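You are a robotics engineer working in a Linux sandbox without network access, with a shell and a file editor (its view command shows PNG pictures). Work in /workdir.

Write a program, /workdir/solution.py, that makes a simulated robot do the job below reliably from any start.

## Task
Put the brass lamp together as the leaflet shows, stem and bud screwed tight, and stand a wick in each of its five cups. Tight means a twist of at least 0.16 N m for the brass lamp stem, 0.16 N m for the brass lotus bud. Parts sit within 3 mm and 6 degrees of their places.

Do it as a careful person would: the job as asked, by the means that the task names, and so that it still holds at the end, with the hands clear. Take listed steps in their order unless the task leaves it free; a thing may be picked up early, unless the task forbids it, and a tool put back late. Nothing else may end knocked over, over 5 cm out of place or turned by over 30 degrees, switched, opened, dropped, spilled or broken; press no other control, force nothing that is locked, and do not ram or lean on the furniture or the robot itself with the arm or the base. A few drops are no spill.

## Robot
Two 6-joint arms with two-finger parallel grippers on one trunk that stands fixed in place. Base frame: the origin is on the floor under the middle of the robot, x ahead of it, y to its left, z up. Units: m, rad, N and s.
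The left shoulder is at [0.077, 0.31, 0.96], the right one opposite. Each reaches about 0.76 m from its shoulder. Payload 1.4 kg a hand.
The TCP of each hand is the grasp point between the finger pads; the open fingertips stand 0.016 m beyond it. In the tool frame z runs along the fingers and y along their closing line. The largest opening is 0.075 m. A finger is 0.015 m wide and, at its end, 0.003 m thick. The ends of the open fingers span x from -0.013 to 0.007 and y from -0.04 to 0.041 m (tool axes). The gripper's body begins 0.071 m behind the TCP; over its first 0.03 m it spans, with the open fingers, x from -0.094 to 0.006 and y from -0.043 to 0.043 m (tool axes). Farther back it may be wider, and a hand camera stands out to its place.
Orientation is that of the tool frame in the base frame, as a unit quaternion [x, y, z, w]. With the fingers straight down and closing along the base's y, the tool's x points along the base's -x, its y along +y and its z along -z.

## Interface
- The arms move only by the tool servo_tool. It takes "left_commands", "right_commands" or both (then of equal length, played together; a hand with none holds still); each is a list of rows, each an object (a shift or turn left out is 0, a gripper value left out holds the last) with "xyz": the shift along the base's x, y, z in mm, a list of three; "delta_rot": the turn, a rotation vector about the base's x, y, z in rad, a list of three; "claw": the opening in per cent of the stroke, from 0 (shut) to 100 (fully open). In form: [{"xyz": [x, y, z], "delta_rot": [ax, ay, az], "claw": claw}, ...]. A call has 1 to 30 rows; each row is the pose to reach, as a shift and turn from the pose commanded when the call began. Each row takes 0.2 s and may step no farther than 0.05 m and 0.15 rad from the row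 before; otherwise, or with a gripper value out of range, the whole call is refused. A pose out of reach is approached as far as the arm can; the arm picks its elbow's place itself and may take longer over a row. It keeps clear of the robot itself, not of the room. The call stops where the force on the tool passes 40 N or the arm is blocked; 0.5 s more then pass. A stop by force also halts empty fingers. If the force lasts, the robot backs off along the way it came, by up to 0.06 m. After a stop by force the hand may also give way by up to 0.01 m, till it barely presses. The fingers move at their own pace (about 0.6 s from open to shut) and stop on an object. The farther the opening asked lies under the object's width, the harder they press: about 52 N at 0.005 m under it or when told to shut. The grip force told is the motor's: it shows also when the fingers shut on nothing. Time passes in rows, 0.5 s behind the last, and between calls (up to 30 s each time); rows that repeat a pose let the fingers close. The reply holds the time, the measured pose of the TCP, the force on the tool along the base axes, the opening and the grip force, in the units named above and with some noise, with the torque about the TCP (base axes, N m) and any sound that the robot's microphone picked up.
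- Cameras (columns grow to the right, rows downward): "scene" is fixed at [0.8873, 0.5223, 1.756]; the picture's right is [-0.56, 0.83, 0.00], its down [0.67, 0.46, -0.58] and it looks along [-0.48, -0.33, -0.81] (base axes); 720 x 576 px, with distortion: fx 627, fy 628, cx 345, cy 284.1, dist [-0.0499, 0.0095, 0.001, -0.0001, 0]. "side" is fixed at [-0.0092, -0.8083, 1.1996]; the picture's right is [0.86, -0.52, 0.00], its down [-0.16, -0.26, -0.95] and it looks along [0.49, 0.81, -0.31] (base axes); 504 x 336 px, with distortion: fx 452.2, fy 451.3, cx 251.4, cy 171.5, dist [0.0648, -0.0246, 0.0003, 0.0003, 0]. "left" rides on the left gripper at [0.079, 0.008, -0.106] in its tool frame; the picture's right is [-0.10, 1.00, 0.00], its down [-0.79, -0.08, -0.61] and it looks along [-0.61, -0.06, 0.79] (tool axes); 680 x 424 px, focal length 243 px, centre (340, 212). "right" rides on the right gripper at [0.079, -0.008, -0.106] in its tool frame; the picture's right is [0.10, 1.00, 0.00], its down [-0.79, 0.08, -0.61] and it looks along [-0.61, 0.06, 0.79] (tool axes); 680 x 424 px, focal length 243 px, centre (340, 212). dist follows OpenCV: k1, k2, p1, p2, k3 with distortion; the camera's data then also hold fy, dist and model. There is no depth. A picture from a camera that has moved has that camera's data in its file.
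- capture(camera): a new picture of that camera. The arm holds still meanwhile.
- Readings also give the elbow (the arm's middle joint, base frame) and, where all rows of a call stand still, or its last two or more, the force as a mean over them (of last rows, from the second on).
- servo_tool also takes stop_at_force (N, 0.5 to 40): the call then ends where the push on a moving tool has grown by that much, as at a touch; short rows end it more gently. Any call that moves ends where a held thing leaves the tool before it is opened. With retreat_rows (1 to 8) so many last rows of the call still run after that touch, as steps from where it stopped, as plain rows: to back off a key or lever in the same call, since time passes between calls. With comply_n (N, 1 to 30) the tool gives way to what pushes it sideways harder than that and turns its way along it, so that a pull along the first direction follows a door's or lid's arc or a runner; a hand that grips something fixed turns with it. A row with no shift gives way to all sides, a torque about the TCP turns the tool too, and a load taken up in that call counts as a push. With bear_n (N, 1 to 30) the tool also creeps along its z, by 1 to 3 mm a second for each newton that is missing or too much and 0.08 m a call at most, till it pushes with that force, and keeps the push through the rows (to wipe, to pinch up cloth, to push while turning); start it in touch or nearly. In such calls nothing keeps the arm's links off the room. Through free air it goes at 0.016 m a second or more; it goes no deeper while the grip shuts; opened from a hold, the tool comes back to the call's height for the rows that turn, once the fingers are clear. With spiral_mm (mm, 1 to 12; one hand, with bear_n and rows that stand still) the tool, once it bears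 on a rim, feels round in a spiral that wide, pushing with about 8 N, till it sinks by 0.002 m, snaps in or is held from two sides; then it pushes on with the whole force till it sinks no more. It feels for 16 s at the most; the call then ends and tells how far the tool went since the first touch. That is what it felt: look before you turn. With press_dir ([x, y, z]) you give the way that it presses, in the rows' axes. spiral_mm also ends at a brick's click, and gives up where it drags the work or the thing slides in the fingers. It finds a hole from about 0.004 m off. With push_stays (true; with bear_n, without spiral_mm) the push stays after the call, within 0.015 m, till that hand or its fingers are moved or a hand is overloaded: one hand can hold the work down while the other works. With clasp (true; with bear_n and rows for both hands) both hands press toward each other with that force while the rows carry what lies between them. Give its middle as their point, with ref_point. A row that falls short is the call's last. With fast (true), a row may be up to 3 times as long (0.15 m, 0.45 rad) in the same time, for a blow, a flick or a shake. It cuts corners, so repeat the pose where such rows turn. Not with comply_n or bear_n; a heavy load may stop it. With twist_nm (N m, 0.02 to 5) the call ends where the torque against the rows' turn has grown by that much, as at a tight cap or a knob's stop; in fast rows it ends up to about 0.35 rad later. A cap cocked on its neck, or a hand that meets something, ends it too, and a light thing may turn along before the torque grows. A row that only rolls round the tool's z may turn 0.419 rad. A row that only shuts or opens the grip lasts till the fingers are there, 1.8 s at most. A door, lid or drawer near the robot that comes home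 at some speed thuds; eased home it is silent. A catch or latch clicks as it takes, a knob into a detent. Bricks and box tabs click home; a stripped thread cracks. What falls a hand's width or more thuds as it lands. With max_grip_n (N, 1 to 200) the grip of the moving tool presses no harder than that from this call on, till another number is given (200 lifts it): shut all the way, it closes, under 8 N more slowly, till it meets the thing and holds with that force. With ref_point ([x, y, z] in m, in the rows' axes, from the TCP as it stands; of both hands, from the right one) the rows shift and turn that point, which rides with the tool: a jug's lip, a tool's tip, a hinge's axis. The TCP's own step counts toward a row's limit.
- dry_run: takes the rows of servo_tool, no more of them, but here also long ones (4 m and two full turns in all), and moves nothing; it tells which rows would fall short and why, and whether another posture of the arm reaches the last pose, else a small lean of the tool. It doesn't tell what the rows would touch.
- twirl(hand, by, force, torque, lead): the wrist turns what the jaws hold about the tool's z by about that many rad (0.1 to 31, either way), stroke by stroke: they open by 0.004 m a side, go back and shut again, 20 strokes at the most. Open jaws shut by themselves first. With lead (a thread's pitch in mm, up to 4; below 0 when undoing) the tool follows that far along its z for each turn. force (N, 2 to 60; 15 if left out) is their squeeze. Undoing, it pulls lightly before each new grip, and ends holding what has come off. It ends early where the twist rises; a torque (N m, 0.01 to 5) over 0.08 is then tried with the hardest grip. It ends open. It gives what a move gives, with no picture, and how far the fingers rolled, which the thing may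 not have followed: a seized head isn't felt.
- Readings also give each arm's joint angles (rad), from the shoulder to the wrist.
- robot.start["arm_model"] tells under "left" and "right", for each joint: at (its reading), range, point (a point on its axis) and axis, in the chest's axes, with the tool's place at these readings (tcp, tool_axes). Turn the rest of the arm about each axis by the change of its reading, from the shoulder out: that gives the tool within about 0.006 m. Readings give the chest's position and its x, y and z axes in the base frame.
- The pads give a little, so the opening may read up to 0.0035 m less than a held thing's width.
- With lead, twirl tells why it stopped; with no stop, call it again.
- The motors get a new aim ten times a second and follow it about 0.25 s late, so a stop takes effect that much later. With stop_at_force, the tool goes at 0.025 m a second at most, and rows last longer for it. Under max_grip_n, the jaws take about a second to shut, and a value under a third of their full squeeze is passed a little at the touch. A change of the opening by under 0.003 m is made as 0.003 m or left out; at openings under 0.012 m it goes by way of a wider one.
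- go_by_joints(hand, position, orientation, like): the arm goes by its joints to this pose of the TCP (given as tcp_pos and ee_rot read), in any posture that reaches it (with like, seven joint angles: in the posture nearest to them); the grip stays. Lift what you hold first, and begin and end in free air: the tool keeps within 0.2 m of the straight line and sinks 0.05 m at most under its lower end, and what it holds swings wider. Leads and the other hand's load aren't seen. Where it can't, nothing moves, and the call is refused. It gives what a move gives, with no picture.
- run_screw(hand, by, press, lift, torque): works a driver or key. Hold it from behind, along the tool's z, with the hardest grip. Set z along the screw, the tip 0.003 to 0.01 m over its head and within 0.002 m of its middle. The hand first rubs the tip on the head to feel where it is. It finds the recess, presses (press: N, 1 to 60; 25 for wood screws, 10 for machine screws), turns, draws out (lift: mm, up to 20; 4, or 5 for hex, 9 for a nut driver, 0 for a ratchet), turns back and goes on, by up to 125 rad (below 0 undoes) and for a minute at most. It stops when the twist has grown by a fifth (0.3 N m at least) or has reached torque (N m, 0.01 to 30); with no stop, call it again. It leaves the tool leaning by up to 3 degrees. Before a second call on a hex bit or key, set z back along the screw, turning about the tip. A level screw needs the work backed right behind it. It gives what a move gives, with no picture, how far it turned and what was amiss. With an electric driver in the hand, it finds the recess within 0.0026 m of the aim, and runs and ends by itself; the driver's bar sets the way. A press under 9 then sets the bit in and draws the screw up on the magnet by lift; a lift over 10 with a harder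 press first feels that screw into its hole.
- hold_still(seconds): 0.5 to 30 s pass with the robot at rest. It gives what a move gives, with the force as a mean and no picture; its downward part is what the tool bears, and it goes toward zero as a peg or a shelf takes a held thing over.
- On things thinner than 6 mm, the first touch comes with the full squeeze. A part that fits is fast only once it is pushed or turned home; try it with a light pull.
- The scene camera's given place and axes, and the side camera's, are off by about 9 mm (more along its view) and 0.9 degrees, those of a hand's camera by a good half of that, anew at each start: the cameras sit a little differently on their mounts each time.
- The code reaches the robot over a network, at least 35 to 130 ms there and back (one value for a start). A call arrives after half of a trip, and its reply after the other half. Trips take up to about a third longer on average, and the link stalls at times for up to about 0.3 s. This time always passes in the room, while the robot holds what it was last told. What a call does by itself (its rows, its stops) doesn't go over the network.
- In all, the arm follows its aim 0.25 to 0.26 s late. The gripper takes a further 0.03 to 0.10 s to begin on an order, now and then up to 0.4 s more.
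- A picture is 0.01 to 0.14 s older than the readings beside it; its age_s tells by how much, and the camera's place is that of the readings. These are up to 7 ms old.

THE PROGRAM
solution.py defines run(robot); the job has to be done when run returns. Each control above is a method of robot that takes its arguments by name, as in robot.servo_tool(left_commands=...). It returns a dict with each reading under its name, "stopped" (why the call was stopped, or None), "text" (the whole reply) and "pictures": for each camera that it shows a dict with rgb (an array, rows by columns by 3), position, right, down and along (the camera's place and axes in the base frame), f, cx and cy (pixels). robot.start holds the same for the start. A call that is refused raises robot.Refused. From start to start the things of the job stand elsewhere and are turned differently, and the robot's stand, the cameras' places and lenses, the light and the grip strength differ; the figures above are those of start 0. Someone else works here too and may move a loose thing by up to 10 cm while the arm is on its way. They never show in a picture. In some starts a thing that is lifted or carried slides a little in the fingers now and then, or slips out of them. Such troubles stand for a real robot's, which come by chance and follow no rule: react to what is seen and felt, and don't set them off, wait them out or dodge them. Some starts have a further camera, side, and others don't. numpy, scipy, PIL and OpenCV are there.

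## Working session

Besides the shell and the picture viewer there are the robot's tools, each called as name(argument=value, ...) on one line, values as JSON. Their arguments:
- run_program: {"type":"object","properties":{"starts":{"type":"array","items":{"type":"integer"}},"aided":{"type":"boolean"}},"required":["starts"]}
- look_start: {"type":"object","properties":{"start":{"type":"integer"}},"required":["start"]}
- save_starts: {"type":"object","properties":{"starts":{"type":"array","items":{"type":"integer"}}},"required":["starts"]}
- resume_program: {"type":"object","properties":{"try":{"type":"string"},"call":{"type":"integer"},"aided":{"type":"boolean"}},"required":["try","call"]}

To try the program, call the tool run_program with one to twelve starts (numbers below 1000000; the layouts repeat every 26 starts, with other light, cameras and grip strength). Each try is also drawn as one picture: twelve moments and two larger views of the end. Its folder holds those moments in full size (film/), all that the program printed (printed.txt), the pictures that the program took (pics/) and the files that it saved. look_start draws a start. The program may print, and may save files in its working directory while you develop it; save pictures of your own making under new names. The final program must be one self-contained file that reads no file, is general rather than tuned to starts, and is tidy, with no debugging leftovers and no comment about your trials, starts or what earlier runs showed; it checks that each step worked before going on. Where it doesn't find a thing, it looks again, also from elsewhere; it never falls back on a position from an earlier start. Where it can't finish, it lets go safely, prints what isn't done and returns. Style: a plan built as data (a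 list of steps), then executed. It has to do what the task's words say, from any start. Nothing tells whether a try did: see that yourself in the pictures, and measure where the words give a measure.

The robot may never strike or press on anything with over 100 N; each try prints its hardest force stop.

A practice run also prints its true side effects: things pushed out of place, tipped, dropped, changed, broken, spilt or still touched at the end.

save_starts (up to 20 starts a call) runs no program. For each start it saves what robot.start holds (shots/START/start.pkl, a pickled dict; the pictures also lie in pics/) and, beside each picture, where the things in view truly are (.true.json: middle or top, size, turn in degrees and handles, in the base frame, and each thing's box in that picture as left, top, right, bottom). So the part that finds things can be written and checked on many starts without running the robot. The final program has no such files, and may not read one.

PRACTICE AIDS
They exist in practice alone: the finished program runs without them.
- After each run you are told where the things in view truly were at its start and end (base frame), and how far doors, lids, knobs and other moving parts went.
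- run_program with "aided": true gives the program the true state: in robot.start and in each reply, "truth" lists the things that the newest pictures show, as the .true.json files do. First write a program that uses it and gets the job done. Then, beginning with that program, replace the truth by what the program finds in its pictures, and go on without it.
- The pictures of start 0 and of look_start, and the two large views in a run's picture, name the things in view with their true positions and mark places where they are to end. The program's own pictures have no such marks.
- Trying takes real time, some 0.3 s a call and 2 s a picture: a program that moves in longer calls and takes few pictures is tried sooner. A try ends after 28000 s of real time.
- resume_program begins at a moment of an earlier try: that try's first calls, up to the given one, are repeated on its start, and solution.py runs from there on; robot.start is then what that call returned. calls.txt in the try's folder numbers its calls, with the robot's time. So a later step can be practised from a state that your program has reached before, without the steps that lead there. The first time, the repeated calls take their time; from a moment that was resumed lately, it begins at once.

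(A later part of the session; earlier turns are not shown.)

```bash
cd /workdir && cat dev/src/20_view.py dev/src/30_calibration.py
```

```text
# ---------------------------------------------------------------- pictures

# The right gripper in its tool frame, in mm; the left one mirrors it.  On a finger, y counts
# outward from the pad.
FINGER_TIP = [(7, 0, 16), (7, 2.5, 16), (-7, 0, 16), (-7, 2.5, 16), (-14, 0, 10), (7, 7.8, -13), (7, 0, -13), (-29, 0, -13)]
FINGER_ROOT = [(7, 7.8, -13), (7, 0, -13), (-29, 0, -13), (7, 24.5, -54), (7, 25, -72), (7, 0, -72), (-62, 0, -66),
               (-62, 25, -72)]
CARRIAGE = [(x, y, z) for x in (7, -30) for y in (25, -43) for z in (-64, -74)]
HOUSING = [(x, y, z) for x in (6, -94) for y in (43, -43) for z in (-71, -135)]
FINGER_EDGES = [((-17.0, 0.95, 6), (-37.4, 0.95, -26), (-1, 0, 1)),  # from, to, outward
                ((6.65, 4.25, 6), (6.75, 8.1, -15), (0, 1, 0)),
                ((6.9, 11.8, -23), (7.05, 21.75, -47), (0, 1, 0))]
CARRIAGE_EDGE = ((6.75, -24, -64.25), (6.75, -36, -64.25), (0, 0, 1))
SPOT = 4.0  # pixels: the radius of the round spots that are sought at each level of shrinking


def on_finger(points, finger, opening):
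    """Tool-frame places of points that ride on the finger at +y (1) or -y (-1)."""
    return (np.asarray(points, float) * MM + (0, opening / 2, 0)) * (1, finger, 1)


def smooth(image, sigma):
    return cv2.GaussianBlur(image.astype(np.float32), (0, 0), sigma)


def sample(image, pixels):
    """The image's values between its pixels."""
    flat = np.asarray(pixels, np.float32).reshape(-1, 2)
    grid = np.pad(flat, ((0, -len(flat) % 512 + 512), (0, 0))).reshape(-1, 512, 2)
    values = cv2.remap(image, grid, None, cv2.INTER_LINEAR, borderMode=cv2.BORDER_REPLICATE)
    return values.reshape((-1,) + image.shape[2:])[:len(flat)].reshape(np.shape(pixels)[:-1] + image.shape[2:])


def paint_hull(mask, pixels, value=1):
    corners = cv2.convexHull(np.int32(np.clip(pixels, -2000, 2000).reshape(-1, 2) * 8))
    cv2.fillConvexPoly(mask, corners, value, cv2.LINE_8, 3)


def peaks(curves):
    """Place (in samples) and height of each curve's highest point."""
    rows, top = np.arange(len(curves)), curves[:, 1:-1].argmax(1) + 1
    left, middle, right = (curves[rows, top + k] for k in (-1, 0, 1))
    return top + np.clip(0.5 * (left - right) / np.minimum(left - 2 * middle + right, -1e-9), -1, 1), middle


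class View:
    """A hand camera's picture together with the state of the arm that took it."""

    def __init__(self, arm, picture):
        self.arm, self.rgb, self.width = arm, np.asarray(picture["rgb"]), arm.width
        self.lens = np.array([[picture["f"], 0, picture["cx"] - 0.5], [0, picture["f"], picture["cy"] - 0.5], [0, 0, 1]])
        self.reading = arm.joints - arm.offset
        self.tweak, self.spots, self.held = np.zeros(6), {}, arm.held
        self.update()

    def as_from(self, joints):
        """The same picture, as if the arm had stood at these angles."""
        view = copy(self)
        view.reading = joints - self.arm.offset
        view.update()
        return view

    def update(self):
        """Take over the arm's present calibration."""
        self.joints = self.reading + self.arm.offset + self.tweak
        self.tool = self.arm.forward(self.joints)
        self.camera = self.tool @ self.arm.mount
        self.eye, self.matrix = self.camera[:3, 3], self.lens @ inverse(self.camera)[:3]
        self.load = [self.held.moved(self.tool)] if self.held else []

    def project(self, points):
        """Pixels of points in the base frame; those behind the camera land outside the picture."""
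        local = points @ self.matrix[:, :3].T + self.matrix[:, 3]
        return np.where(local[..., 2:] > 0.005, local[..., :2] / np.maximum(local[..., 2:], 0.005), -999)

    def silhouette(self, *bodies):
        """Mask of convex bodies given in the tool frame."""
        mask = np.zeros(self.rgb.shape[:2], np.uint8)
        for body in bodies:
            paint_hull(mask, self.project(transform(self.tool, body)))
        return mask

    def finger_mask(self, finger):
        return self.silhouette(*(on_finger(body, finger, self.width) for body in (FINGER_TIP, FINGER_ROOT)))

    @cached_property
    def clear(self):
        """1 where the picture shows something else than the gripper."""
        gripper = self.silhouette(on_finger(CARRIAGE, self.arm.side, self.width), np.array(HOUSING) * MM)
        mask = 1 - cv2.dilate(gripper | self.finger_mask(1) | self.finger_mask(-1), np.ones((5, 5)))
        return np.pad(mask[2:-2, 2:-2], 2)

    def shows(self, pixels):
        return sample(self.clear, np.round(pixels)) > 0

    @cached_property
    def colour(self):
        """Log colours with the grey gripper taken as neutral: brightness, redness and yellowness."""
        grey = np.median(self.rgb[-60:, 260:420], (0, 1)) + 6
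        red, green, blue = np.moveaxis(np.log((smooth(self.rgb, 0.6) + 6) / grey), 2, 0)
        return np.dstack([(red + green + blue) / 3, red - green, green - blue]).astype(np.float32)

    @cached_property
    def tones(self):
        """The same as plain differences, whose edges lie where the picture's do."""
        grey = np.median(self.rgb[-60:, 260:420], (0, 1))
        red, green, blue = np.moveaxis(smooth(self.rgb, 0.7) / grey, 2, 0)
        return np.dstack([(red + green + blue) / 3, red - green, green - blue]).astype(np.float32)

    @cached_property
    def likeness(self):
        """How much each pixel has the colour of cotton, and of brass."""
        bright, red, yellow = np.moveaxis(self.colour, 2, 0)
        ramp = lambda values, low, high: np.float32(np.clip((values - low) / (high - low), 0, 1))
        return ramp(yellow, 0.38, 0.22) * ramp(red, -0.2, -0.08) * ramp(bright, -0.2, 0.2), ramp(yellow, 0.3, 0.5) * ramp(red, -0.05, 0.05)

    def on_sphere(self, rays, level):
        """Pixels in the shrunk stereographic picture, where balls look round right to the edge."""
        return (2 * self.lens[0, 0] * rays[:, :2] / (norm(rays) + rays[:, 2])[:, None] + (260, 190)) * 2 ** (-level / 2)

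    def roundness(self, level, brass):
        """At each pixel of that picture, how far edges go round it and the colour within is right."""
        if (level, brass) not in self.spots:
            shrink = 2 ** (level / 2)
            flat = (np.dstack(np.meshgrid(np.arange(0, 520, shrink), np.arange(0, 380, shrink))) - (260, 190)) / (2 * self.lens[0, 0])
            pixels = 2 * flat / np.maximum(1 - (flat ** 2).sum(2, keepdims=True), 0.1) * self.lens[0, 0] + self.lens[:2, 2]
            redraw = lambda image: sample(smooth(image, 0.5 * shrink), pixels)
            colour = redraw(self.colour) * np.float32((0.5, 0.5, 1) if brass else (1, 2, 2))
            slopes = cv2.Sobel(colour, -1, 1, 0) / 8 + 1j * cv2.Sobel(colour, -1, 0, 1) / 8
            edges = (slopes ** 2).sum(2) / ((abs(slopes) ** 2).sum(2) + (0.05 if brass else 0.025) ** 2)
            offsets = np.arange(-6, 7) + 1j * np.arange(-6, 7)[:, None] + 1e-9
            ring = np.exp(-(abs(offsets) - SPOT) ** 2) * (offsets / abs(offsets)) ** 2
            response = sum(cv2.filter2D(np.float32(part(edges)), -1, part(ring)) for part in (np.real, np.imag)) / abs(ring).sum()
            self.spots[level, brass] = np.float32(response * smooth(redraw(self.likeness[brass]), SPOT / 2.5))
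        return self.spots[level, brass]


# ---------------------------------------------------------------- calibration

MOUNT_DOUBT = np.r_[[4.5 * MM] * 3, [0.35 * DEG] * 3]
CELL, CORNER, CELLS = 1.5 * MM, np.array([0.2, -0.7, TABLE]), (800, 330)  # the map of the counter


def find_fingers(arm, views):
    """Place the hand's camera by the outline of its fingers; gives the weights of that place."""
    image = smooth(np.mean([view.rgb for view in views], (0, 3)), 0.7)
    edges = [(edge, finger) for edge in FINGER_EDGES for finger in (-1, 1)] + [(CARRIAGE_EDGE, arm.side)]
    line = lambda shifted: np.concatenate([on_finger(np.linspace(*edge[:2], 12) + shifted(*np.array(edge)), finger, views[0].width)
                                           for edge, finger in edges])
    points, ahead, outside = line(lambda a, b, out: 0), line(lambda a, b, out: unit(b - a)), line(lambda a, b, out: out)

    def project(places, mount):
        local = transform(inverse(mount), places) @ views[0].lens.T
        return local[..., :2] / local[..., 2:]

    nominal = arm.mount
    normals = unit(project(ahead, nominal) - project(points, nominal))[:, ::-1] * (1, -1)
    normals *= np.sign(((project(outside, nominal) - project(points, nominal)) * normals).sum(1))[:, None]
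    shifts = np.mgrid[-18:19:1.5, -12:13, -18:19:1.5].reshape(3, -1).T * MM
    trials = project(points - shifts[:, None], nominal)
    rise = sample(image, trials + 2.5 * normals) - sample(image, trials - 2.5 * normals)
    arm.mount = shift(*shifts[np.clip(rise, -30, 30).sum(1).argmax()]) @ nominal
    for reach in (5, 3, 2, 2):
        pixels, steps = project(points, arm.mount), np.arange(-reach, reach + 0.1, 0.5)
        across = pixels[:, None] + steps[:, None] * normals[:, None]
        place, height = peaks(sample(image, across + 0.7 * normals[:, None]) - sample(image, across - 0.7 * normals[:, None]))
        miss = place / 2 - reach
        slope = np.array([((project(points, nudged(arm.mount, 1e-5 * e)) - pixels) * normals).sum(1) / 1e-5 for e in np.eye(6)])
        weighted = slope * (height > 6) / (1 + (2 * miss / reach) ** 2) / 0.4 ** 2
        weights = weighted @ slope.T + np.diag(MOUNT_DOUBT ** -2)
        pull = weighted @ miss - twist_between(nominal, arm.mount) / MOUNT_DOUBT ** 2
        arm.mount = nudged(arm.mount, np.linalg.solve(weights, pull))
    return weights


def rays_through(view, pixels):
    return unit(np.c_[pixels, np.ones(len(pixels))] @ np.linalg.inv(view.lens).T)


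def match_features(views):
    """Rows of two view numbers, a ray in each view toward the same feature, and their doubt."""
    detector, features, rows = cv2.SIFT_create(2000, contrastThreshold=0.02), [], []
    for view in views:
        grey = np.uint8(smooth(view.rgb.mean(2), 0.5))
        keys, words = detector.detectAndCompute(grey, cv2.erode(view.clear, np.ones((9, 9))))
        features.append((rays_through(view, np.array([key.pt for key in keys]) - 0.25),
                         np.sqrt(words / words.sum(1, keepdims=True)), np.array([key.size for key in keys])))
    for (i, (rays, words, sizes)), (j, (other_rays, other_words, other_sizes)) in combinations(enumerate(features), 2):
        gaps = 1 - words @ other_words.T
        best, (least, second) = gaps.argmin(1), np.partition(gaps, 1, 1)[:, :2].T
        for k in np.flatnonzero((gaps.argmin(0)[best] == np.arange(len(best))) & (least < 0.5 * second)):
            rows.append([i, j, *rays[k], *other_rays[best[k]], 0.7e-3 + 0.115e-3 * (sizes[k] + other_sizes[best[k]])])
    return np.reshape(rows, (-1, 9))


def spread_out(view, half):
    """The counter's grain as seen from above, where a patch of it is in view, and its blur."""
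    ground = np.array([[0, CELL, CORNER[0]], [CELL, 0, CORNER[1]], [0, 0, CORNER[2]], [0, 0, 1]])
    cols, rows = np.meshgrid(*(np.arange(2 * count) / 2 - 0.25 for count in CELLS))
    places = CORNER + CELL * np.dstack([rows, cols, 0 * rows])
    pixels = view.project(places)
    shrink = lambda image: cv2.resize(np.float32(image), CELLS, interpolation=cv2.INTER_AREA)
    bright, _, yellow = np.moveaxis(shrink(sample(view.colour, pixels)), 2, 0)
    rays = places[::2, ::2] - view.eye
    blur = rays @ view.camera[:3, 2] * norm(rays) / -rays[..., 2] / view.lens[0, 0]
    bare = (shrink(view.shows(pixels)) == 1) & (blur < 3.2 * MM) & (smooth(yellow, 1) < 0.17) & (bright > 0.25)
    bare = cv2.erode(np.uint8(bare), np.ones((7, 7)))
    average = lambda sigma: smooth(bright * bare, sigma) / (smooth(bare, sigma) + 1e-6)
    grain = np.clip(average(1) - average(4), -0.06, 0.06) * bare
    return grain, cv2.blur(np.float32(bare), (2 * half + 1,) * 2) > 0.97, blur, view.matrix @ ground


def match_counter(views, reach, half=13, step=14):
    """Rows as from match_features, for patches of the bare counter."""
    maps, rows = [spread_out(view, half) for view in views], []
    for (i, (grain, bare, blur, warp)), (j, (other, other_bare, other_blur, other_warp)) in combinations(enumerate(maps), 2):
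        wide, grid = half + reach, np.zeros_like(bare)
        grid[wide + 5 * i % step:-wide:step, wide + 5 * j % step:-wide:step] = True
        for row, col in np.argwhere(grid & bare & other_bare):
            cut = lambda image, size: image[row - size:row + size + 1, col - size:col + size + 1]
            scores = cv2.matchTemplate(cut(other, wide), cut(grain, half), cv2.TM_CCOEFF_NORMED)
            _, top, _, (x, y) = cv2.minMaxLoc(scores)
            if top < 0.6 or not 0 < min(x, y) <= max(x, y) < 2 * reach:
                continue
            near = scores[y - 1:y + 2, x - 1:x + 2]
            skew = (near[0, 2] + near[2, 0] - near[0, 0] - near[2, 2]) / 4
            bend = np.array([[3 * top - near[1].sum(), skew], [skew, 3 * top - near[:, 1].sum()]])
            if np.linalg.eigvalsh(bend)[0] > 0.015:
                found = np.linalg.solve(2 * bend, [near[1, 2] - near[1, 0], near[2, 1] - near[0, 1]]) + (col + x - reach, row + y - reach)
                rows.append([i, j, *np.linalg.solve(views[i].lens, warp @ (col, row, 1)),
                             *np.linalg.solve(views[j].lens, other_warp @ (*found, 1)),
                             0.1 * MM + 0.15 * np.hypot(blur[row, col], other_blur[row, col])])
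    return np.reshape(rows, (-1, 9))


def feature_misses(eyes, rays):
    """The angle by which two rays fail to meet."""
    across = np.cross((eyes[:, 1] - eyes[:, 0])[:, None], rays)
    return (across[:, 0] * rays[:, 1]).sum(1, keepdims=True) / np.sqrt((across ** 2).sum((1, 2)))[:, None]


def counter_misses(eyes, rays):
    """How far apart two rays strike the counter."""
    spots = eyes + rays * (TABLE - eyes[..., 2:]) / rays[..., 2:]
    return (spots[:, 0] - spots[:, 1])[:, :2]


def calibrate(arms, views):
    """Find the joints' offsets and the cameras' mounts that make the views agree."""
    mounts = [(find_fingers(arm, [view for view in views if view.arm is arm]), arm.mount) for arm in arms]
    priors = linalg.block_diag(*[linalg.block_diag(np.eye(6) / (2 * DEG) ** 2, weights) for weights, _ in mounts],
                               np.eye(6 * len(views)) / (0.05 * DEG) ** 2)

    def adjust(evidence, tolerance):
        cameras = np.array([view.camera for view in views])
        moves = np.zeros((len(views), 6, len(priors)))
        for i, view in enumerate(views):
            first = 12 * arms.index(view.arm)
            moves[i, :, first:first + 6] = moves[i, :, 24 + 6 * i:30 + 6 * i] = view.arm.jacobian(view.joints, view.eye)
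            moves[i, :, first + 6:first + 12] = linalg.block_diag(view.tool[:3, :3], view.tool[:3, :3])
        moves = moves.reshape(-1, len(priors))
        state = [np.r_[arm.offset, twist_between(mount, arm.mount)] for arm, (_, mount) in zip(arms, mounts)]
        weights, pull = priors, priors @ np.concatenate(state + [view.tweak for view in views])
        for misses, rows in evidence:
            pairs = rows[:, :2].astype(int)
            eyes = cameras[pairs, :3, 3]
            rays = np.einsum("nkij,nkj->nki", cameras[pairs, :3, :3], rows[:, 2:8].reshape(-1, 2, 3))
            miss = misses(eyes, rays) / rows[:, 8:]
            slope = np.zeros(miss.shape + (6 * len(views),))
            for k, nudge in enumerate(1e-6 * np.eye(12).reshape(12, 2, 6)):
                moved = misses(eyes + nudge[:, :3], rays + np.cross(nudge[:, 3:], rays)) / rows[:, 8:]
                slope[np.arange(len(rows)), :, 6 * pairs[:, k // 6] + k % 6] = (moved - miss) / 1e-6
            trust = np.repeat(0.2 / (1 + (norm(miss) / tolerance) ** 2) ** 2, miss.shape[1])
            slope = slope.reshape(miss.size, len(moves)) @ moves
            weights, pull = weights + (slope.T * trust) @ slope, pull + slope.T @ (trust * miss.ravel())
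        step = -np.linalg.solve(weights, pull).reshape(-1, 6)
        for k, arm in enumerate(arms):
            arm.offset, arm.mount = arm.offset + step[2 * k], nudged(arm.mount, step[2 * k + 1])
        for view, tweak in zip(views, step[4:]):
            view.tweak = view.tweak + tweak
            view.update()
        note("adjust", tolerance, len(miss), (norm(miss) < 2).sum())
        return weights

    for view in views:
        view.update()
    features = (feature_misses, match_features(views))
    for tolerance in np.geomspace(60, 2.5, 16):
        adjust([features], tolerance)
    for reach, tolerances in ((8, (8, 6, 4, 3, 2.5)), (3, (2.5,) * 3)):
        patches = (counter_misses, match_counter(views, reach))
        for tolerance in tolerances:
            weights = adjust([features, patches], tolerance)
    return features, patches, weights
```

```bash
cd /workdir && cat dev/src/40_shapes.py dev/src/50_scene.py
```

```text
# ---------------------------------------------------------------- the parts' shapes

class Lathe:
    """A round body, from its profile: (radius, height) in mm, from the bottom over the side to the top."""
    GRAIN, RIM = 0.5 * MM, 90 * MM

    def __init__(self, *profile):
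        self.profile = np.array(profile, float) * MM
        section = np.vstack([self.profile, (self.profile * (-1, 1))[::-1]]) if self.profile[0, 0] == 0 else self.profile
        inside = np.zeros(np.int32((self.profile.max(0) + 2 * self.RIM) / self.GRAIN)[::-1], np.uint8)
        cv2.fillPoly(inside, [np.int32((section + self.RIM) / self.GRAIN * 8)], 1, cv2.LINE_8, 3)
        self.gaps = np.float32(self.GRAIN * (ndimage.distance_transform_edt(1 - inside) - ndimage.distance_transform_edt(inside)))
        runs = np.diff(self.profile, axis=0)
        self.lengths, self.normals = norm(runs), unit(runs)[:, ::-1] * (1, -1)

    def distance(self, points):
        x, y, z = np.moveaxis(points, -1, 0)
        return sample(self.gaps, (np.stack([np.hypot(x, y), z], -1) + self.RIM) / self.GRAIN)

    @staticmethod
    def place(sections, angles):
        return np.c_[sections[:, 0] * np.cos(angles), sections[:, 0] * np.sin(angles), sections[:, 1]]

    def stations(self, spacing):
        """Points along the profile, with the normals there."""
        counts = np.maximum(np.round(self.lengths / spacing), 1).astype(int)
        runs = np.repeat(np.arange(len(counts)), counts)
        shares = np.concatenate([(np.arange(count) + 0.5) / count for count in counts])[:, None]
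        return self.profile[runs] * (1 - shares) + self.profile[runs + 1] * shares, self.normals[runs]

    @staticmethod
    def round_about(radii, spacing):
        """Numbers of circles and angles on them, evenly spaced."""
        counts = np.ceil(2 * np.pi * radii / spacing).astype(int)
        return np.repeat(np.arange(len(radii)), counts), np.concatenate([np.arange(count) * 2 * np.pi / max(count, 1) for count in counts])

    def skin(self, spacing):
        sections, _ = self.stations(spacing)
        circles, angles = self.round_about(sections[:, 0], spacing)
        return self.place(sections[circles], angles)

    def outline(self, eye, spacing):
        """Points where the surface turns away from the eye, and the surface's normals there."""
        x, y, height = eye
        away, bearing = np.hypot(x, y), np.arctan2(y, x)
        sections, normals = self.stations(spacing)
        cosines = (sections[:, 0] * normals[:, 0] - normals[:, 1] * (height - sections[:, 1])) / (normals[:, 0] * away + 1e-12)
        flank = (abs(cosines) < 1) & (normals[:, 0] > 0)
        swings = np.arccos(cosines[flank])
        circles, angles = self.round_about(self.profile[1:-1, 0], spacing)
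        rims, below, above = self.profile[1:-1][circles], self.normals[:-1][circles], self.normals[1:][circles]
        sight = np.c_[away * np.cos(angles), np.full(len(angles), height)] - rims
        lower, upper = (sight * below).sum(1), (sight * above).sum(1)
        edge = (lower * upper < 0) & (below[:, 0] * above[:, 1] > below[:, 1] * above[:, 0])
        blend = unit(below * abs(upper)[:, None] + above * abs(lower)[:, None])
        angles = bearing + np.r_[swings, -swings, angles[edge]]
        return (self.place(np.r_[sections[flank], sections[flank], rims[edge]], angles),
                self.place(np.r_[normals[flank], normals[flank], blend[edge]], angles))


class Shape:
    """A kind of part, made of round bodies at their poses.  Its frame lies in the middle of its underside."""

    def __init__(self, name, bodies, core, weight=0.0, width=0.0, holds=(), brass=True):
        self.name, self.weight, self.width, self.brass = name, weight, width * MM, brass
        self.bodies = bodies if isinstance(bodies, list) else [(bodies, np.eye(4))]
        self.core_radius, self.core = np.array(core) * MM  # its roundest feature, and how high that lies
        self.holds = np.array(holds) * MM  # where the pads may take it: height, and how far the tips reach beyond
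        self.skin = np.concatenate([transform(pose, body.skin(6 * MM)) for body, pose in self.bodies])
        self.height = max(pose[2, 3] + pose[2, 2] * body.profile[:, 1].max() for body, pose in self.bodies)
        self.radius, self.middle = norm(self.skin[:, :2]).max(), np.array([0, 0, self.height / 2])
        self.reach = norm(self.skin - self.middle).max()

    def distance(self, points):
        return np.min([body.distance((points - pose[:3, 3]) @ pose[:3, :3]) for body, pose in self.bodies], 0)

    def outline(self, eye, spacing):
        pieces = [(body.outline((eye - pose[:3, 3]) @ pose[:3, :3], spacing), pose) for body, pose in self.bodies]
        return (np.concatenate([transform(pose, points) for (points, _), pose in pieces]),
                np.concatenate([normals @ pose[:3, :3].T for (_, normals), pose in pieces]))


CUPS = turn("z", np.arange(5) * 72 * DEG) @ shift(46 * MM)
FOOT = Shape("foot", Lathe((0, 0), (58, 0), (58, 6), (51, 7), (45, 9.5), (41.4, 19.4), (32, 24.7), (18.3, 30.8), (10.5, 33), (10, 37),
                           (15, 39), (14.5, 42), (3.6, 42), (3.6, 68), (0, 68)), core=(55, 8), weight=11.0, width=7.5, holds=[(58, 10)])
DISH = Shape("dish", Lathe((5, 0), (45.3, 0), (53.4, 5.7), (59.9, 9.6), (59.3, 11.3), (52, 7.5), (44, 3), (13, 3), (12.2, 14), (5, 14), (5, 0)),
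             core=(56, 10), weight=2.1, width=25, holds=[(9.5, 4.5), (11.5, 4.5), (11.5, 3)])
STEM = Shape("stem", Lathe((0, 0), (12.8, 0), (12.7, 11.2), (8.2, 16.1), (8, 21.7), (11.6, 26.4), (13.1, 34.6), (13.4, 44.5), (10.3, 55.7),
                           (7.3, 71.3), (7.9, 76.4), (11, 79.2), (7.2, 82.2), (7.2, 86.8), (11.7, 96), (12, 99), (3.6, 99), (3.6, 127), (0, 127)),
             core=(14, 42), weight=3.1, width=26, holds=[(94, 14), (40, 12)])
HUB = Lathe((4.4, 0), (11.8, 0), (11.8, 16), (4.4, 16), (4.4, 0))
CUP = Lathe((0, 0), (9.6, 0), (11.7, 3.5), (13.8, 9.4), (12, 9.4), (9, 2.5), (0, 2.5))
SPOKE = Lathe((0, 0), (3.3, 0), (3.3, 26), (0, 26))
RING = Shape("ring", [(HUB, np.eye(4))] + [(CUP, cup) for cup in CUPS]
             + [(SPOKE, cup @ shift(-11 * MM, 0, 1.9 * MM) @ turn("y", -90 * DEG)) for cup in CUPS],
             core=(13, 8), weight=1.45, width=24, holds=[(11.5, 5), (13.5, 4.5)])
BUD = Shape("bud", Lathe((0, 0), (11.9, 0), (11.9, 4), (7.8, 8), (11.9, 13.3), (13.6, 18.5), (13.8, 27), (10.5, 35.6), (4.8, 44.4), (0, 53.2)),
            core=(14, 22), weight=1.3, width=27, holds=[(23, 10), (23, 6), (23, 3), (23, 1.5), (7, 5)])
WICK = Shape("wick", Lathe((0, 0), (5.9, 0), (7.2, 3.2), (7.3, 9), (6.9, 13.6), (3.3, 20.6), (1.7, 25.5), (0.8, 31), (0, 31)),
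             core=(7.7, 9), weight=0.0, width=14.5, holds=[(11.5, 5), (12, 3), (13, 1.5), (17, 1.2)], brass=False)


@dataclass(eq=False)
class Part:
    shape: Shape
    pose: np.ndarray
    match: float = 0.0  # the share of its outline that the last pictures bore out
    tries: int = 0

    @property
    def middle(self):
        return transform(self.pose, self.shape.middle)

    @property
    def reach(self):
        return self.shape.reach

    @property
    def skin(self):
        return transform(self.pose, self.shape.skin)

    @property
    def tilt(self):
        return np.arccos(np.clip(self.pose[2, 2], -1, 1))

    def distance(self, points):
        return self.shape.distance(transform(inverse(self.pose), points))

    def moved(self, by):
        return Part(self.shape, by @ self.pose, self.match)


STANDING = np.r_[10 * MM, 10 * MM, 1.5 * MM, 0.004, 0.004, 0.2]  # doubts about a part's place and turn
ANYHOW = np.r_[10 * MM, 10 * MM, 10 * MM, 0.4, 0.4, 0.4]


def visible_outline(part, view, others=()):
    """Outline points that the view shows, their pixels, and the outward direction in the picture."""
    eye = transform(inverse(part.pose), view.eye)
    spacing = max(1.5 * MM, 3 * norm(eye - part.shape.middle) / view.lens[0, 0], part.shape.radius / 16)
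    points, normals = part.shape.outline(eye, spacing)
    points, normals = transform(part.pose, points), normals @ part.pose[:3, :3].T
    pixels = view.project(points)
    outward = unit(view.project(points + MM * normals) - pixels)
    sight = (points + 0.8 * MM * normals)[:, None] + unit(view.eye - points)[:, None] * np.geomspace(2 * MM, 0.12, 36)[:, None]
    seen = view.shows(pixels + 2 * outward) & view.shows(pixels - 2 * outward) & (sight[:, 0, 2] > TABLE + 0.5 * MM)
    for thing in (part, *others, *(held for held in view.load if held.shape is not part.shape)):
        if norm(np.cross(thing.middle - view.eye, unit(part.middle - view.eye))) < thing.reach + part.reach:
            seen[seen] = thing.distance(sight[seen]).min(1, initial=1) > 0
    return points[seen], pixels[seen], outward[seen], seen.sum() / max(len(seen), 1)


def find_edges(view, pixels, outward, reach, brass):
    """How far along the outward direction the picture's edge lies, and how plain it is."""
    steps = np.arange(-reach - 1, reach + 1.1, 0.5)
    across = sample(view.tones, pixels[:, None] + steps[:, None] * outward[:, None])
    change = (across[:, :-2] - across[:, 2:]) / (across[..., :1].mean(1, keepdims=True) + 0.3)
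    if brass:
        strength = np.hypot(0.3 * change[..., 0], np.maximum(change[..., 2] + 0.5 * change[..., 1], 0))
    else:
        strength = norm(change * (1, 2, 2))
    place, height = peaks(strength * (1 - 0.5 * (steps[1:-1] / (reach + 0.5)) ** 2))
    return steps[1] + place / 2, height


def fit_outline(part, views, doubt, others=(), reaches=(5, 3, 2, 2)):
    """Move the part, within the doubt about its middle and its turn, till its outline lies on the views' edges."""
    centred = shift(*part.shape.middle)
    start = part.pose @ centred
    prior = np.diag(np.asarray(doubt, float) ** -2) if np.ndim(doubt) == 1 else doubt
    weights, part.match = prior, 0.0
    for reach in reaches:
        weights, pull, hits, count = prior.copy(), -prior @ twist_between(start, part.pose @ centred), 0, 0
        for view in views:
            points, pixels, outward, _ = visible_outline(part, view, others)
            if len(points) < 6:
                continue
            miss, plain = find_edges(view, pixels, outward, reach, part.shape.brass)
            push = np.array([((view.project(points + 1e-5 * e) - pixels) * outward).sum(1) / 1e-5 for e in np.eye(3)]).T
            slope = np.c_[push, np.cross(points - part.middle, push)]
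            trust = np.minimum(plain / 0.04, 1) ** 2 / (1 + (2.5 * miss / reach) ** 2) ** 2
            weighted = slope.T * trust / 0.5 ** 2
            own, own_pull = weighted @ slope, weighted @ miss
            # each view's own place is a little unsure, which caps what it can tell
            spread = own[:, :3] @ np.linalg.inv(own[:3, :3] + np.eye(3) / (0.4 * MM) ** 2)
            weights, pull = weights + own - spread @ own[:3], pull + own_pull - spread @ own_pull[:3]
            hits, count = hits + (np.minimum(plain / 0.04, 1) * np.clip(2 - abs(miss) / 0.7, 0, 1)).sum(), count + len(points)
        part.pose = nudged(part.pose @ centred, np.linalg.solve(weights, pull)) @ inverse(centred)
        part.match = hits / (count + 4)
    return weights


# ---------------------------------------------------------------- finding things

BOARD_SIZE = np.array([0.23, 0.31])
PEG = np.array([0.07, -0.115, 0.0])  # on the board, where the stem is kept
TRUNK = np.array([(-9, -9, 0), (0.14, 9, 0.91)])


def box_distance(points, low, high):
    beyond = np.array([np.maximum(low[k] - points[..., k], points[..., k] - high[k]) for k in range(3)], np.float32)
    return np.sqrt((np.maximum(beyond, 0) ** 2).sum(0)) + np.minimum(beyond.max(0), 0)


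def parts_distance(points, parts):
    gaps = np.ones(points.shape[:-1])
    for part in parts:
        near = box_distance(points, part.middle, part.middle) < part.reach + 0.06
        gaps[near] = np.minimum(gaps[near], part.distance(points[near]))
    return gaps


def floor_plan(views, height, step):
    """Places at this height, and the colours that the views mostly show there (nan: not seen)."""
    places = grid((0.12, -0.55, height), (0.85, 0.4, height), step)[:, :, 0]
    layers = []
    for view in views:
        pixels = view.project(places)
        seen = view.shows(pixels) & (unit(view.eye - places)[..., 2] > 0.45)
        layers.append(np.where(seen[..., None], sample(view.colour, pixels), np.nan))
    layers = np.sort(layers, 0)
    return places, np.take_along_axis(layers, np.isfinite(layers).sum(0, keepdims=True) // 3, 0)[0]


def find_board(views, step=2 * MM):
    """The pose of the wooden parts board, by its yellow against the counter."""
    places, colours = floor_plan(views, BOARD, step)
    yellow = np.float32(np.clip(np.nan_to_num(colours[..., 2], nan=0.12), 0.08, 0.26))
    around, best = grid((-0.21, -0.21, 0), (0.21, 0.21, 0), step)[:, :, 0], (-np.inf, None)
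    for yaw in np.arange(-20, 20.1, 0.5) * DEG:
        edge = (abs(transform(turn("z", -yaw), around))[..., :2] - BOARD_SIZE / 2).max(-1)
        band = -np.clip(edge / step, -1, 1) * np.exp(-(edge / (8 * MM)) ** 2)
        _, top, _, (col, row) = cv2.minMaxLoc(cv2.filter2D(yellow, -1, np.float32(band - abs(band) * band.sum() / abs(band).sum())))
        if top > best[0]:
            best = top, shift(*places[row, col]) @ turn("z", yaw)
    return best[1]


def find_mat(views, board):
    """A pose on the floor under the front edge of the dark mat, behind the middle of the board."""
    places, colours = floor_plan(views, MAT, 2 * MM)
    near = np.isfinite(colours[..., 0]) & (abs(places - board[:3, 3] - (0.13, 0, 0)) < (0.05, 0.3, 1)).all(-1)
    places, bright = places[near], colours[near][:, 0]
    bright = np.sign(bright - np.percentile(bright, (10, 80)).mean())
    poses = (shift(*board[:2, 3]) @ turn("z", np.arange(-6, 6.1, 0.25) * DEG)[:, None] @ shift(np.arange(105, 160) * MM)).reshape(-1, 4, 4)
    return min(poses, key=lambda pose: bright @ ((places - pose[:3, 3]) @ pose[:3, 0] > 0))


def round_spots(shape, views, places):
    """How well the views show, at each place, a round thing of the size and colour of the shape's core."""
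    total, count = np.zeros(len(places)), np.zeros(len(places))
    for view in views:
        local = transform(inverse(view.camera), places)
        scale = 2 * view.lens[0, 0] / np.maximum(norm(local) + local[:, 2], 1e-3)
        levels = np.round(2 * np.log2(scale * shape.core_radius / SPOT)).astype(int)
        seen = view.shows(view.project(places)) & (levels >= -1)
        for level in np.unique(levels[seen]):
            chosen = seen & (levels == level)
            total[chosen] += sample(view.roundness(level, shape.brass), view.on_sphere(local[chosen], level))
        count += seen
    return total / (count + 1.5)


def guesses(shape, core, ground):
    """Poses to try for a part whose core is at this place, each with whether it stands on the ground."""
    yaws = np.arange(0, 72, 12) * DEG if shape is RING else [0.0]
    for yaw in yaws:
        if abs(core[2] - shape.core - ground) < max(6 * MM, shape.core):
            yield shift(*core[:2], ground) @ turn("z", yaw), True
    tilts = ((40, 6), (92, 20 if shape is STEM else 10)) if shape.height > shape.radius * 2 else ((0, 1), (18, 5))
    for tilt, count in tilts:
        for heading in np.arange(count) * 2 * np.pi / count:
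            for yaw in yaws[::2]:
                yield shift(*core) @ turn("z", heading) @ turn("y", tilt * DEG) @ turn("z", yaw - heading) @ shift(z=-shape.core), False


def best_views(part, views, others, count):
    worth = [len(visible_outline(part, view, others)[0]) / norm(view.eye - part.middle) for view in views]
    return [views[i] for i in np.argsort(worth)[::-1][:count] if worth[i] > 0]


def search(shape, views, places, scene, wanted):
    """Parts of this shape whose cores lie among the places, the best matches first."""
    scores, found = round_spots(shape, views, places), []
    if shape is RING:
        hubs, cups = np.argsort(scores)[-1500:], transform(turn("z", np.arange(0, 72, 4) * DEG), CUPS[:, :3, 3])
        around = round_spots(shape, views, (places[hubs, None, None] + cups).reshape(-1, 3))
        scores[hubs] += 2 * around.reshape(len(hubs), -1, 5).mean(2).max(1)
    for _ in range(2 * wanted + 5):
        core, score = places[scores.argmax()], scores.max()
        if score < 0.1 or sum(part.match > 0.78 for part in found) >= wanted:
            break
        scores[norm(places - core) < max(12 * MM, shape.core_radius / 3)] = 0
        others = scene.screens() + found
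        near = best_views(Part(shape, shift(*core) @ shift(z=-shape.core)), views, others, 7)
        trials = [(Part(shape, pose), STANDING if stands else ANYHOW) for pose, stands in guesses(shape, core, scene.ground(core))]
        for part, doubt in trials:
            fit_outline(part, near[:5], doubt, reaches=(10, 6, 4) if shape.radius > 0.03 else (6, 4))
        trials = sorted(trials, key=lambda trial: -trial[0].match - 0.1 * (trial[1] is STANDING))[:4]
        for part, doubt in trials:
            fit_outline(part, near, doubt, others)
        part = max(trials, key=lambda trial: trial[0].match + 0.05 * (trial[1] is STANDING))[0]
        note("spot", shape.name, core, "%.2f" % score, "%.2f" % part.match, "%.0f" % (part.tilt / DEG), "%.2f" % colour_share(part, near))
        if part.match > 0.55 and colour_share(part, near) > 0.6 and scene.holds(part):
            found = [other for other in found if other.distance(part.skin).min() > -2 * MM or other.match > part.match]
            if all(other.distance(part.skin).min() > -2 * MM for other in found):
                found.append(part)
                scores[part.distance(places) < 3 * MM] = 0
    return sorted(found, key=lambda part: -part.match)[:wanted]


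def colour_share(part, views):
    """How much of the part shows in its proper colour."""
    pixels = [view.project(part.skin) for view in views]
    shares = [sample(view.likeness[part.shape.brass], spots)[view.shows(spots)] for view, spots in zip(views, pixels)]
    return np.concatenate(shares + [[0.0]]).mean()


def brassy_places(shape, pose, views, reach=0.13, count=8):
    """Poses round the given one where the views show brass all over the shape."""
    offsets = grid((-reach, -reach, 0), (reach, reach, 0), 5 * MM).reshape(-1, 3)
    skins = transform(pose, shape.skin[::8]) + offsets[:, None]
    shown = [(view.shows(pixels), sample(view.likeness[True], pixels)) for view in views for pixels in [view.project(skins)]]
    scores = sum((seen * brass).sum(1) for seen, brass in shown) / (sum(seen.sum(1) for seen, _ in shown) + 0.1 * skins.shape[1])
    for _ in range(count):
        best = offsets[scores.argmax()]
        scores[norm(offsets - best) < 12 * MM] = 0
        yield shift(*best) @ pose


class Board:
    """The wooden parts board; its frame lies in the middle of its top."""
    reach = norm(BOARD_SIZE) / 2

    def __init__(self, pose):
        self.pose, self.middle = pose, pose[:3, 3]

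    def distance(self, points):
        return box_distance(transform(inverse(self.pose), points), np.r_[-BOARD_SIZE / 2, -0.1], np.r_[BOARD_SIZE / 2, 0])


class Scene:
    """Where the parts lie, and what else stands in the way."""

    def __init__(self, board, mat):
        self.board, self.mat, self.parts = Board(board), mat, []
        self.fixtures = {"counter": np.array([(-9, -9, 0), (9, 9, TABLE)]),  # boxes in the mat's frame
                         "mat": np.array([(0, -9, 0), (9, 9, MAT)]),
                         "figures": np.array([(0.04, -9, 0), (9, 9, 0.93)]),
                         "display": np.array([(0.145, -9, 0), (9, 9, 1.4)]),
                         "sponge": np.array([(-0.235, -9, 0), (9, -0.42, 0.785)]),
                         "leaflet": np.array([(-0.26, 0.42, 0), (9, 9, 1.02)])}

    def mind_leaflet(self, foot):
        """The leaflet stands beyond the board and the foot."""
        self.fixtures["leaflet"][0, 1] = max(0.375, transform(inverse(self.mat), foot.middle)[1] + 0.09)

    def over_counter(self, points):
        """How far the points are behind the counter's front edge."""
        return transform(inverse(self.mat), points)[..., 0] + 0.27

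    def ground(self, point):
        on_board = self.board.distance(np.r_[point[:2], TABLE]) < 0
        return BOARD if on_board else TABLE if transform(inverse(self.mat), point)[0] < 0 else MAT

    def distance(self, points, parts):
        """How far the points are from the fixtures and from these parts; exact only nearby."""
        local = transform(inverse(self.mat), points)
        return np.min([self.board.distance(points), parts_distance(points, parts), box_distance(points, *TRUNK)]
                      + [box_distance(local, *box) for box in self.fixtures.values()], 0)

    def without(self, *parts):
        return [part for part in self.parts if part not in parts]

    def screens(self, *parts):
        """What may hide these parts."""
        return self.without(*parts) + [Board(shift(z=-2 * MM) @ self.board.pose)]

    def holds(self, part):
        """Whether a part could rest there: on something, and in nothing."""
        return -5 * MM < self.distance(part.skin, self.without(part)).min() < 6 * MM

    def places_for(self, shape, centre, reach):
        """Where the core of such a part could be, on the counter or on another part, within reach of the centre."""
        step, above = max(2.5 * MM, shape.core_radius / 8), max(shape.core, shape.core_radius / 3) + 8 * MM
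        low, high = centre[:2] - reach, centre[:2] + reach
        places = [grid((*low, TABLE + 4 * MM), (*high, BOARD + above), step)]
        places += [grid(np.r_[np.maximum(part.skin.min(0)[:2], low), max(BOARD + above, part.skin[:, 2].min())],
                        np.r_[np.minimum(part.skin.max(0)[:2], high), part.skin[:, 2].max() + above], step) for part in self.parts]
        places = np.concatenate([block.reshape(-1, 3) for block in places])
        gaps = self.distance(places, self.parts)
        return places[(gaps > min(shape.core, shape.core_radius) / 2) & (gaps < shape.core + 6 * MM)]
```

```bash
cd /workdir && cat dev/src/60_planning.py dev/src/65_paths.py
```

```text
# ---------------------------------------------------------------- planning

def filled(corners, spacing):
    """Evenly spaced points in the hull of the corners, beginning with those."""
    kept = np.array(corners, float)
    for ends in combinations(corners, 2):
        for point in np.linspace(*ends, 40):
            if norm(kept - point).min() > spacing:
                kept = np.r_[kept, [point]]
    return kept


HAND_SPHERES = np.array(  # centre and radius in mm, and the finger that each rides on
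    [(x, finger * y, z, radius, finger) for finger in (1, -1)
     for body, spacing, radius in ((FINGER_TIP, 4.5, 0), (FINGER_ROOT, 12, 2)) for x, y, z in filled(body, spacing)]
    + [(*point, 7, 0) for point in filled(HOUSING, 27)] + [(20, 0, -115, 27, 0), (50, 0, -115, 27, 0)])
LEANS, BEARINGS = np.arange(-135, 136, 15) * DEG, np.arange(0, 360, 10) * DEG
FINGER_ROOM = 10 * MM  # the jaws open by this much more than a part is wide
RUN_UP, LIFT = 50 * MM, 40 * MM  # the straight stretches of the empty and of the loaded hand
RELAY_COST = 4.0


def arm_spheres(arm, joints, opening, load=np.zeros((0, 3))):
    """Centres and radii of spheres that cover the hand, its camera, its load (tool-frame points) and the forearm."""
    frames = arm.frames(joints)
    camera = transform(arm.mount, np.array([(-15, 0, -8), (0, 0, -8), (15, 0, -8)]) * MM)
    tool, (elbow, wrist, hand) = frames[-1], (frames[k][..., None, :3, 3] for k in (2, 3, 4))
    spread = HAND_SPHERES[:, 4:] * (tool[..., :3, 1] * np.reshape(opening, (-1, 1)) / 2)[..., None, :]
    centres = [transform(tool, HAND_SPHERES[:, :3] * MM) + spread, transform(tool, camera), transform(tool, load),
               hand, wrist + (elbow - wrist) * np.linspace(0, 1, 6)[:, None]]
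    return np.concatenate(centres, -2), MM * np.r_[HAND_SPHERES[:, 3], [14] * 3, [0] * len(load), [45] * 7]


def grip_table(*rows):
    """Ways to hold a part: the tool's pose in the part's frame, the width between the pads, and how poor the grip is."""
    return np.rec.array(list(rows), dtype=[("pose", float, (4, 4)), ("width", float), ("cost", float)])


def grips_on(shape):
    rows = []
    for height, beyond in shape.holds:
        cost = (2.7 * MM / beyond) ** 2 + ((height - shape.holds[0, 0]) / shape.height) ** 2
        for aside in (-4 * MM, 0, 4 * MM):
            pad = FINGERS_DOWN @ shift(aside, 0, beyond - 16 * MM)
            rows += [(shift(z=height) @ turn("y", -lean) @ pad, shape.width, cost + 100 * abs(aside) + 0.5 * (lean - 0.2) ** 2) for lean in LEANS]
    if shape is BUD:  # end to end, where its sides can't be reached
        rows += [(shift(*shape.middle) @ turn("x", way * 90 * DEG) @ FINGERS_DOWN @ shift(z=-12 * MM), shape.height, 3.0) for way in (1, -1)]
    return grip_table(*rows)


def stances(arm, scene, part, grips, others, lift=LIFT):
    """Tool poses round the part, for each grip and bearing, and their costs (infinite where they won't do)."""
    poses = part.pose @ turn("z", BEARINGS) @ grips.pose[:, None]
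    path = [poses] + [pose for share in (1, 0.4) for pose in (poses @ shift(z=-share * RUN_UP), shift(z=share * lift) @ poses)]
    joints, slack = arm.backward(np.array(path))
    slack = slack.min(0)
    able = (slack > 0.04) & (transform(poses, np.r_[[arm.mount[:3, 3]], np.array(HOUSING) * MM])[..., 2].min(-1) > TABLE)
    room, neighbours = np.ones((2, *able.shape))
    for stage in joints:
        centres, radii = arm_spheres(arm, stage[able], grips.width[able.nonzero()[0]] + FINGER_ROOM)
        room[able] = np.minimum(room[able], (scene.distance(centres, [part]) - radii).min(-1))
        neighbours[able] = np.minimum(neighbours[able], (parts_distance(centres, others) - radii).min(-1))
        able &= (room > -1.5 * MM) & (neighbours > 0)  # a fingertip may brush the ground
    short = lambda value, enough: np.maximum(1 - value / enough, 0) ** 2
    costs = 3 * short(room, 3 * MM) + 2 * short(neighbours, 12 * MM) + 1.5 * short(slack, 0.4) + 0.15 * (joints[0, ..., 4:] ** 2).sum(-1)
    return poses, np.where(able, costs, np.inf)


def best_stances(arm, scene, part, grips, others):
    poses, costs = stances(arm, scene, part, grips, others)
    return poses[np.arange(len(grips)), costs.argmin(1)], costs.min(1)


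@dataclass
class Route:
    """One carry: which arm takes the part at which tool pose, and where it puts it."""
    cost: float
    arm: Arm = None
    width: float = 0.0
    take: np.ndarray = None
    goal: np.ndarray = None
    give: np.ndarray = None


class Options:
    """The grips with which the arms can hold a part where it is, and the best tool pose for each."""

    def __init__(self, arms, scene, part, others):
        self.scene, self.shape, self.others, self.grips = scene, part.shape, others, grips_on(part.shape)
        self.choices = {arm: best_stances(arm, scene, part, self.grips, others) for arm in arms}

    def to(self, goal):
        best = Route(np.inf)
        for arm, (takes, costs) in self.choices.items():
            costs = costs + self.grips.cost
            for batch in np.array_split(np.argsort(costs), len(costs) // 20 + 1):
                if costs[batch[0]] < best.cost - 0.2:
                    gives, more = best_stances(arm, self.scene, Part(self.shape, goal), self.grips[batch], self.others)
                    k = (costs[batch] + more).argmin()
                    route = Route(costs[batch[k]] + more[k], arm, self.grips.width[batch[k]], takes[batch[k]], goal, gives[k])
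                    best = min(best, route, key=lambda route: route.cost)
        return best


def resting_places(scene, part, others):
    """Poses in which the part could be put down for a while, on the board and clear of everything."""
    radius = max(part.shape.radius, part.reach if part.shape in (BUD, WICK) else 0)
    inset = BOARD_SIZE / 2 - min(radius, 0.03) - 10 * MM
    spots = transform(scene.board.pose, grid((*-inset, 0), (*inset, 0), 10 * MM).reshape(-1, 3))
    room = np.minimum(scene.distance(spots + 0.06 * UP, []) + 0.05, parts_distance(spots + 8 * MM * UP, others))
    room = np.minimum(room, norm(spots - transform(scene.board.pose, PEG))) - radius
    worth, poses = np.where(room > 6 * MM, 3 * np.minimum(room, 0.05) - norm(spots - (0.3, 0, BOARD)), -np.inf), []
    while np.isfinite(worth.max()) and len(poses) < 3:
        poses.append(shift(*spots[worth.argmax()]))
        worth[norm(spots - poses[-1][:3, 3]) < 0.07] = -np.inf
    if part.shape in (BUD, WICK) and part.tilt > 15 * DEG and poses:
        lying = shift(z=part.shape.radius) @ turn("z", np.arange(8) * 45 * DEG) @ turn("y", 90 * DEG) @ shift(z=-part.shape.core)
        poses += list(poses[0] @ lying)
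    return poses


def plan_route(arms, scene, part, goals):
    """The carry to one of the goals, or to a resting place from which another grip or the other arm does better."""
    others = scene.without(part)
    start = Options(arms, scene, part, others)
    routes = [start.to(goal) for goal in goals]
    if min(route.cost for route in routes) > RELAY_COST + 3:
        ends = [Options(arms, scene, Part(part.shape, goal), others) for goal in sorted(goals, key=lambda goal: goal[0, 3])[:2]]
        for pose in resting_places(scene, part, others):
            routes.append(start.to(pose))
            if np.isfinite(routes[-1].cost):
                routes[-1].cost += min(end.to(pose).cost for end in ends) + RELAY_COST
    return min(routes, key=lambda route: route.cost)


def plan_strokes(arms, scene, part):
    """The arm, the tool's first pose and the angle of a long clockwise stroke about the part's axis."""
    grips = grips_on(part.shape)
    others, best = scene.without(part), (np.inf,)
    for arm in arms:
        poses, costs = stances(arm, scene, part, grips, others, lift=0.0)
        for length in range(4, 19):
            runs = (np.arange(len(BEARINGS))[:, None] - np.arange(length + 1)) % len(BEARINGS)
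            totals = costs[:, runs].max(2) + 2 * grips.cost[:, None] + 40 / length
            grip, first = np.unravel_index(totals.argmin(), totals.shape)
            if totals[grip, first] < best[0]:
                best = totals[grip, first], arm, poses[grip, first], length * BEARINGS[1]
    if len(best) == 1:
        raise Trouble(f"there is no way to turn the {part.shape.name}")
    return best[1:]


def plan_giving(arm, scene, goals):
    """The best of the goals for the part as it sits in the hand: its number, and the tool's pose there."""
    grips, best = grip_table((inverse(arm.held.pose), arm.width, 0.0)), (np.inf,)
    for k, goal in enumerate(goals):
        for rise in np.arange(5) * MM:  # the fingers may need it let go a little higher
            poses, costs = best_stances(arm, scene, Part(arm.held.shape, shift(z=rise) @ goal), grips, scene.parts)
            if costs[0] + rise / (1.5 * MM) < best[0]:
                best = costs[0] + rise / (1.5 * MM), k, poses[0]
    if len(best) == 1:
        raise Trouble(f"the {arm.held.shape.name} can't be put down in this grip")
    return best[1:]


# ---------------------------------------------------------------- paths and viewpoints

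MARGIN = 12 * MM


def clearances(arm, scene, joints, opening):
    """The spheres of the arm and its load in these postures, and how far each keeps from everything."""
    centres, radii = arm_spheres(arm, joints, opening, arm.held.skin[::3] if arm.held else np.zeros((0, 3)))
    gaps = scene.distance(centres, scene.parts) - radii
    if arm.held:  # should it slip out, it is to fall on the counter
        gaps[:, 0] = np.minimum(gaps[:, 0], scene.over_counter(centres[:, 0]))
    return centres, gaps


def plan_path(arm, scene, goal, opening, chance):
    """Postures from the present one to the goal, with free straight moves between them."""
    ends = np.array([arm.joints, goal])
    end_centres, end_gaps = clearances(arm, scene, ends, opening)

    def free(joints):
        centres, gaps = clearances(arm, scene, joints, opening)
        allowed = (end_gaps - MM + 0.2 * norm(centres[:, None] - end_centres)).min(1)
        return (gaps > np.minimum(allowed, MARGIN)).all(1)

    @cache
    def passable(i, j):
        steps = np.linspace(nodes[i], nodes[j], int(5 * lengths[i, j]))
        return free(steps[3::6]).all() and free(steps).all()

    nodes = ends
    shares, rises, backs = np.reshape(np.meshgrid([0, 0.5, 1], [0.02, 0.05, 0.1, 0.16, 0.22], [0, 0.04, 0.1]), (3, -1))
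    for spread in (0, 0.15, 0.3, 0.5):
        blends = ends[0] + shares[:, None] * (ends[1] - ends[0]) + chance.normal(0, spread, (len(shares), 6))
        joints, slack = arm.backward(shift(z=rises) @ arm.forward(blends) @ shift(z=-backs))
        nodes = np.r_[nodes, joints[(slack > 0.05) & free(joints)]]
        tips = arm.forward(nodes)[:, :3, 3]
        lengths = norm(tips[:, None] - tips) / 0.04 + norm(nodes[:, None] - nodes) / 0.3 + 3
        links = lengths.copy()
        while (before := shortest_path(links, indices=0, return_predecessors=True)[1])[1] >= 0:
            chain = [1]
            while chain[0]:
                chain.insert(0, before[chain[0]])
            blocked = next((pair for pair in zip(chain, chain[1:]) if not passable(*sorted(pair))), None)
            if blocked is None:
                return nodes[chain]
            links[blocked] = links[blocked[::-1]] = np.inf
    raise Trouble("there is no free path")


def eased(arm, postures):
    """Joint angles, one for each servo row, that begin and end each stretch gently."""
    path = []
    for start, end in zip(postures, postures[1:]):
        way = twist_between(arm.forward(start), arm.forward(end))
        rows = int(1.5 * max(norm(way[:3]) / 0.04, norm(way[3:]) / 0.13, abs(end - start).max() / 0.13)) + 2
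        path += [start + (end - start) * (1 - np.cos(np.pi * row / rows)) / 2 for row in range(1, rows + 1)]
    return path


def plan_vantage(arm, scene, part, near, eyes, chance, lowest=0.0):
    """A tool pose round the one given that shows the part well, and from another side than these eyes."""
    pivot, view, screens = shift(*part.middle), View(arm, arm.picture), scene.screens(part)
    for spread in (1, 1.6, 2.5):
        twists = spread * chance.normal(size=(300, 6)) * (0.025, 0.025, 0.025, 0.3, 0.3, 0.5)
        poses = nudged(pivot, twists) @ inverse(pivot) @ near
        joints, slack = arm.backward(poses)
        able = (slack > 0.1) & (poses[:, 2, 3] > lowest)
        able[able] = clearances(arm, scene, joints[able], arm.width)[1].min(1, initial=1) > MARGIN + 8 * MM
        poses, joints = poses[able], joints[able]
        sights = (poses @ arm.mount)[:, :3, 3] - part.middle
        apart = norm(unit(sights)[:, None] - unit(np.reshape(eyes, (-1, 3)) - part.middle)).min(1, initial=0.6)
        worth = (0.2 + apart) * np.minimum(0.17 / norm(sights), 1) / (1 + 0.1 * norm(joints - arm.joints))
        best = np.argsort(-worth)[:24]
        shares = np.array([visible_outline(part, view.as_from(joints[k]), screens)[3] for k in best])
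        if len(best) > 3 and shares.max() > 0.1:
            return poses[best[(worth[best] * shares).argmax()]]
    raise Trouble(f"there is no view of the {part.shape.name}")
```

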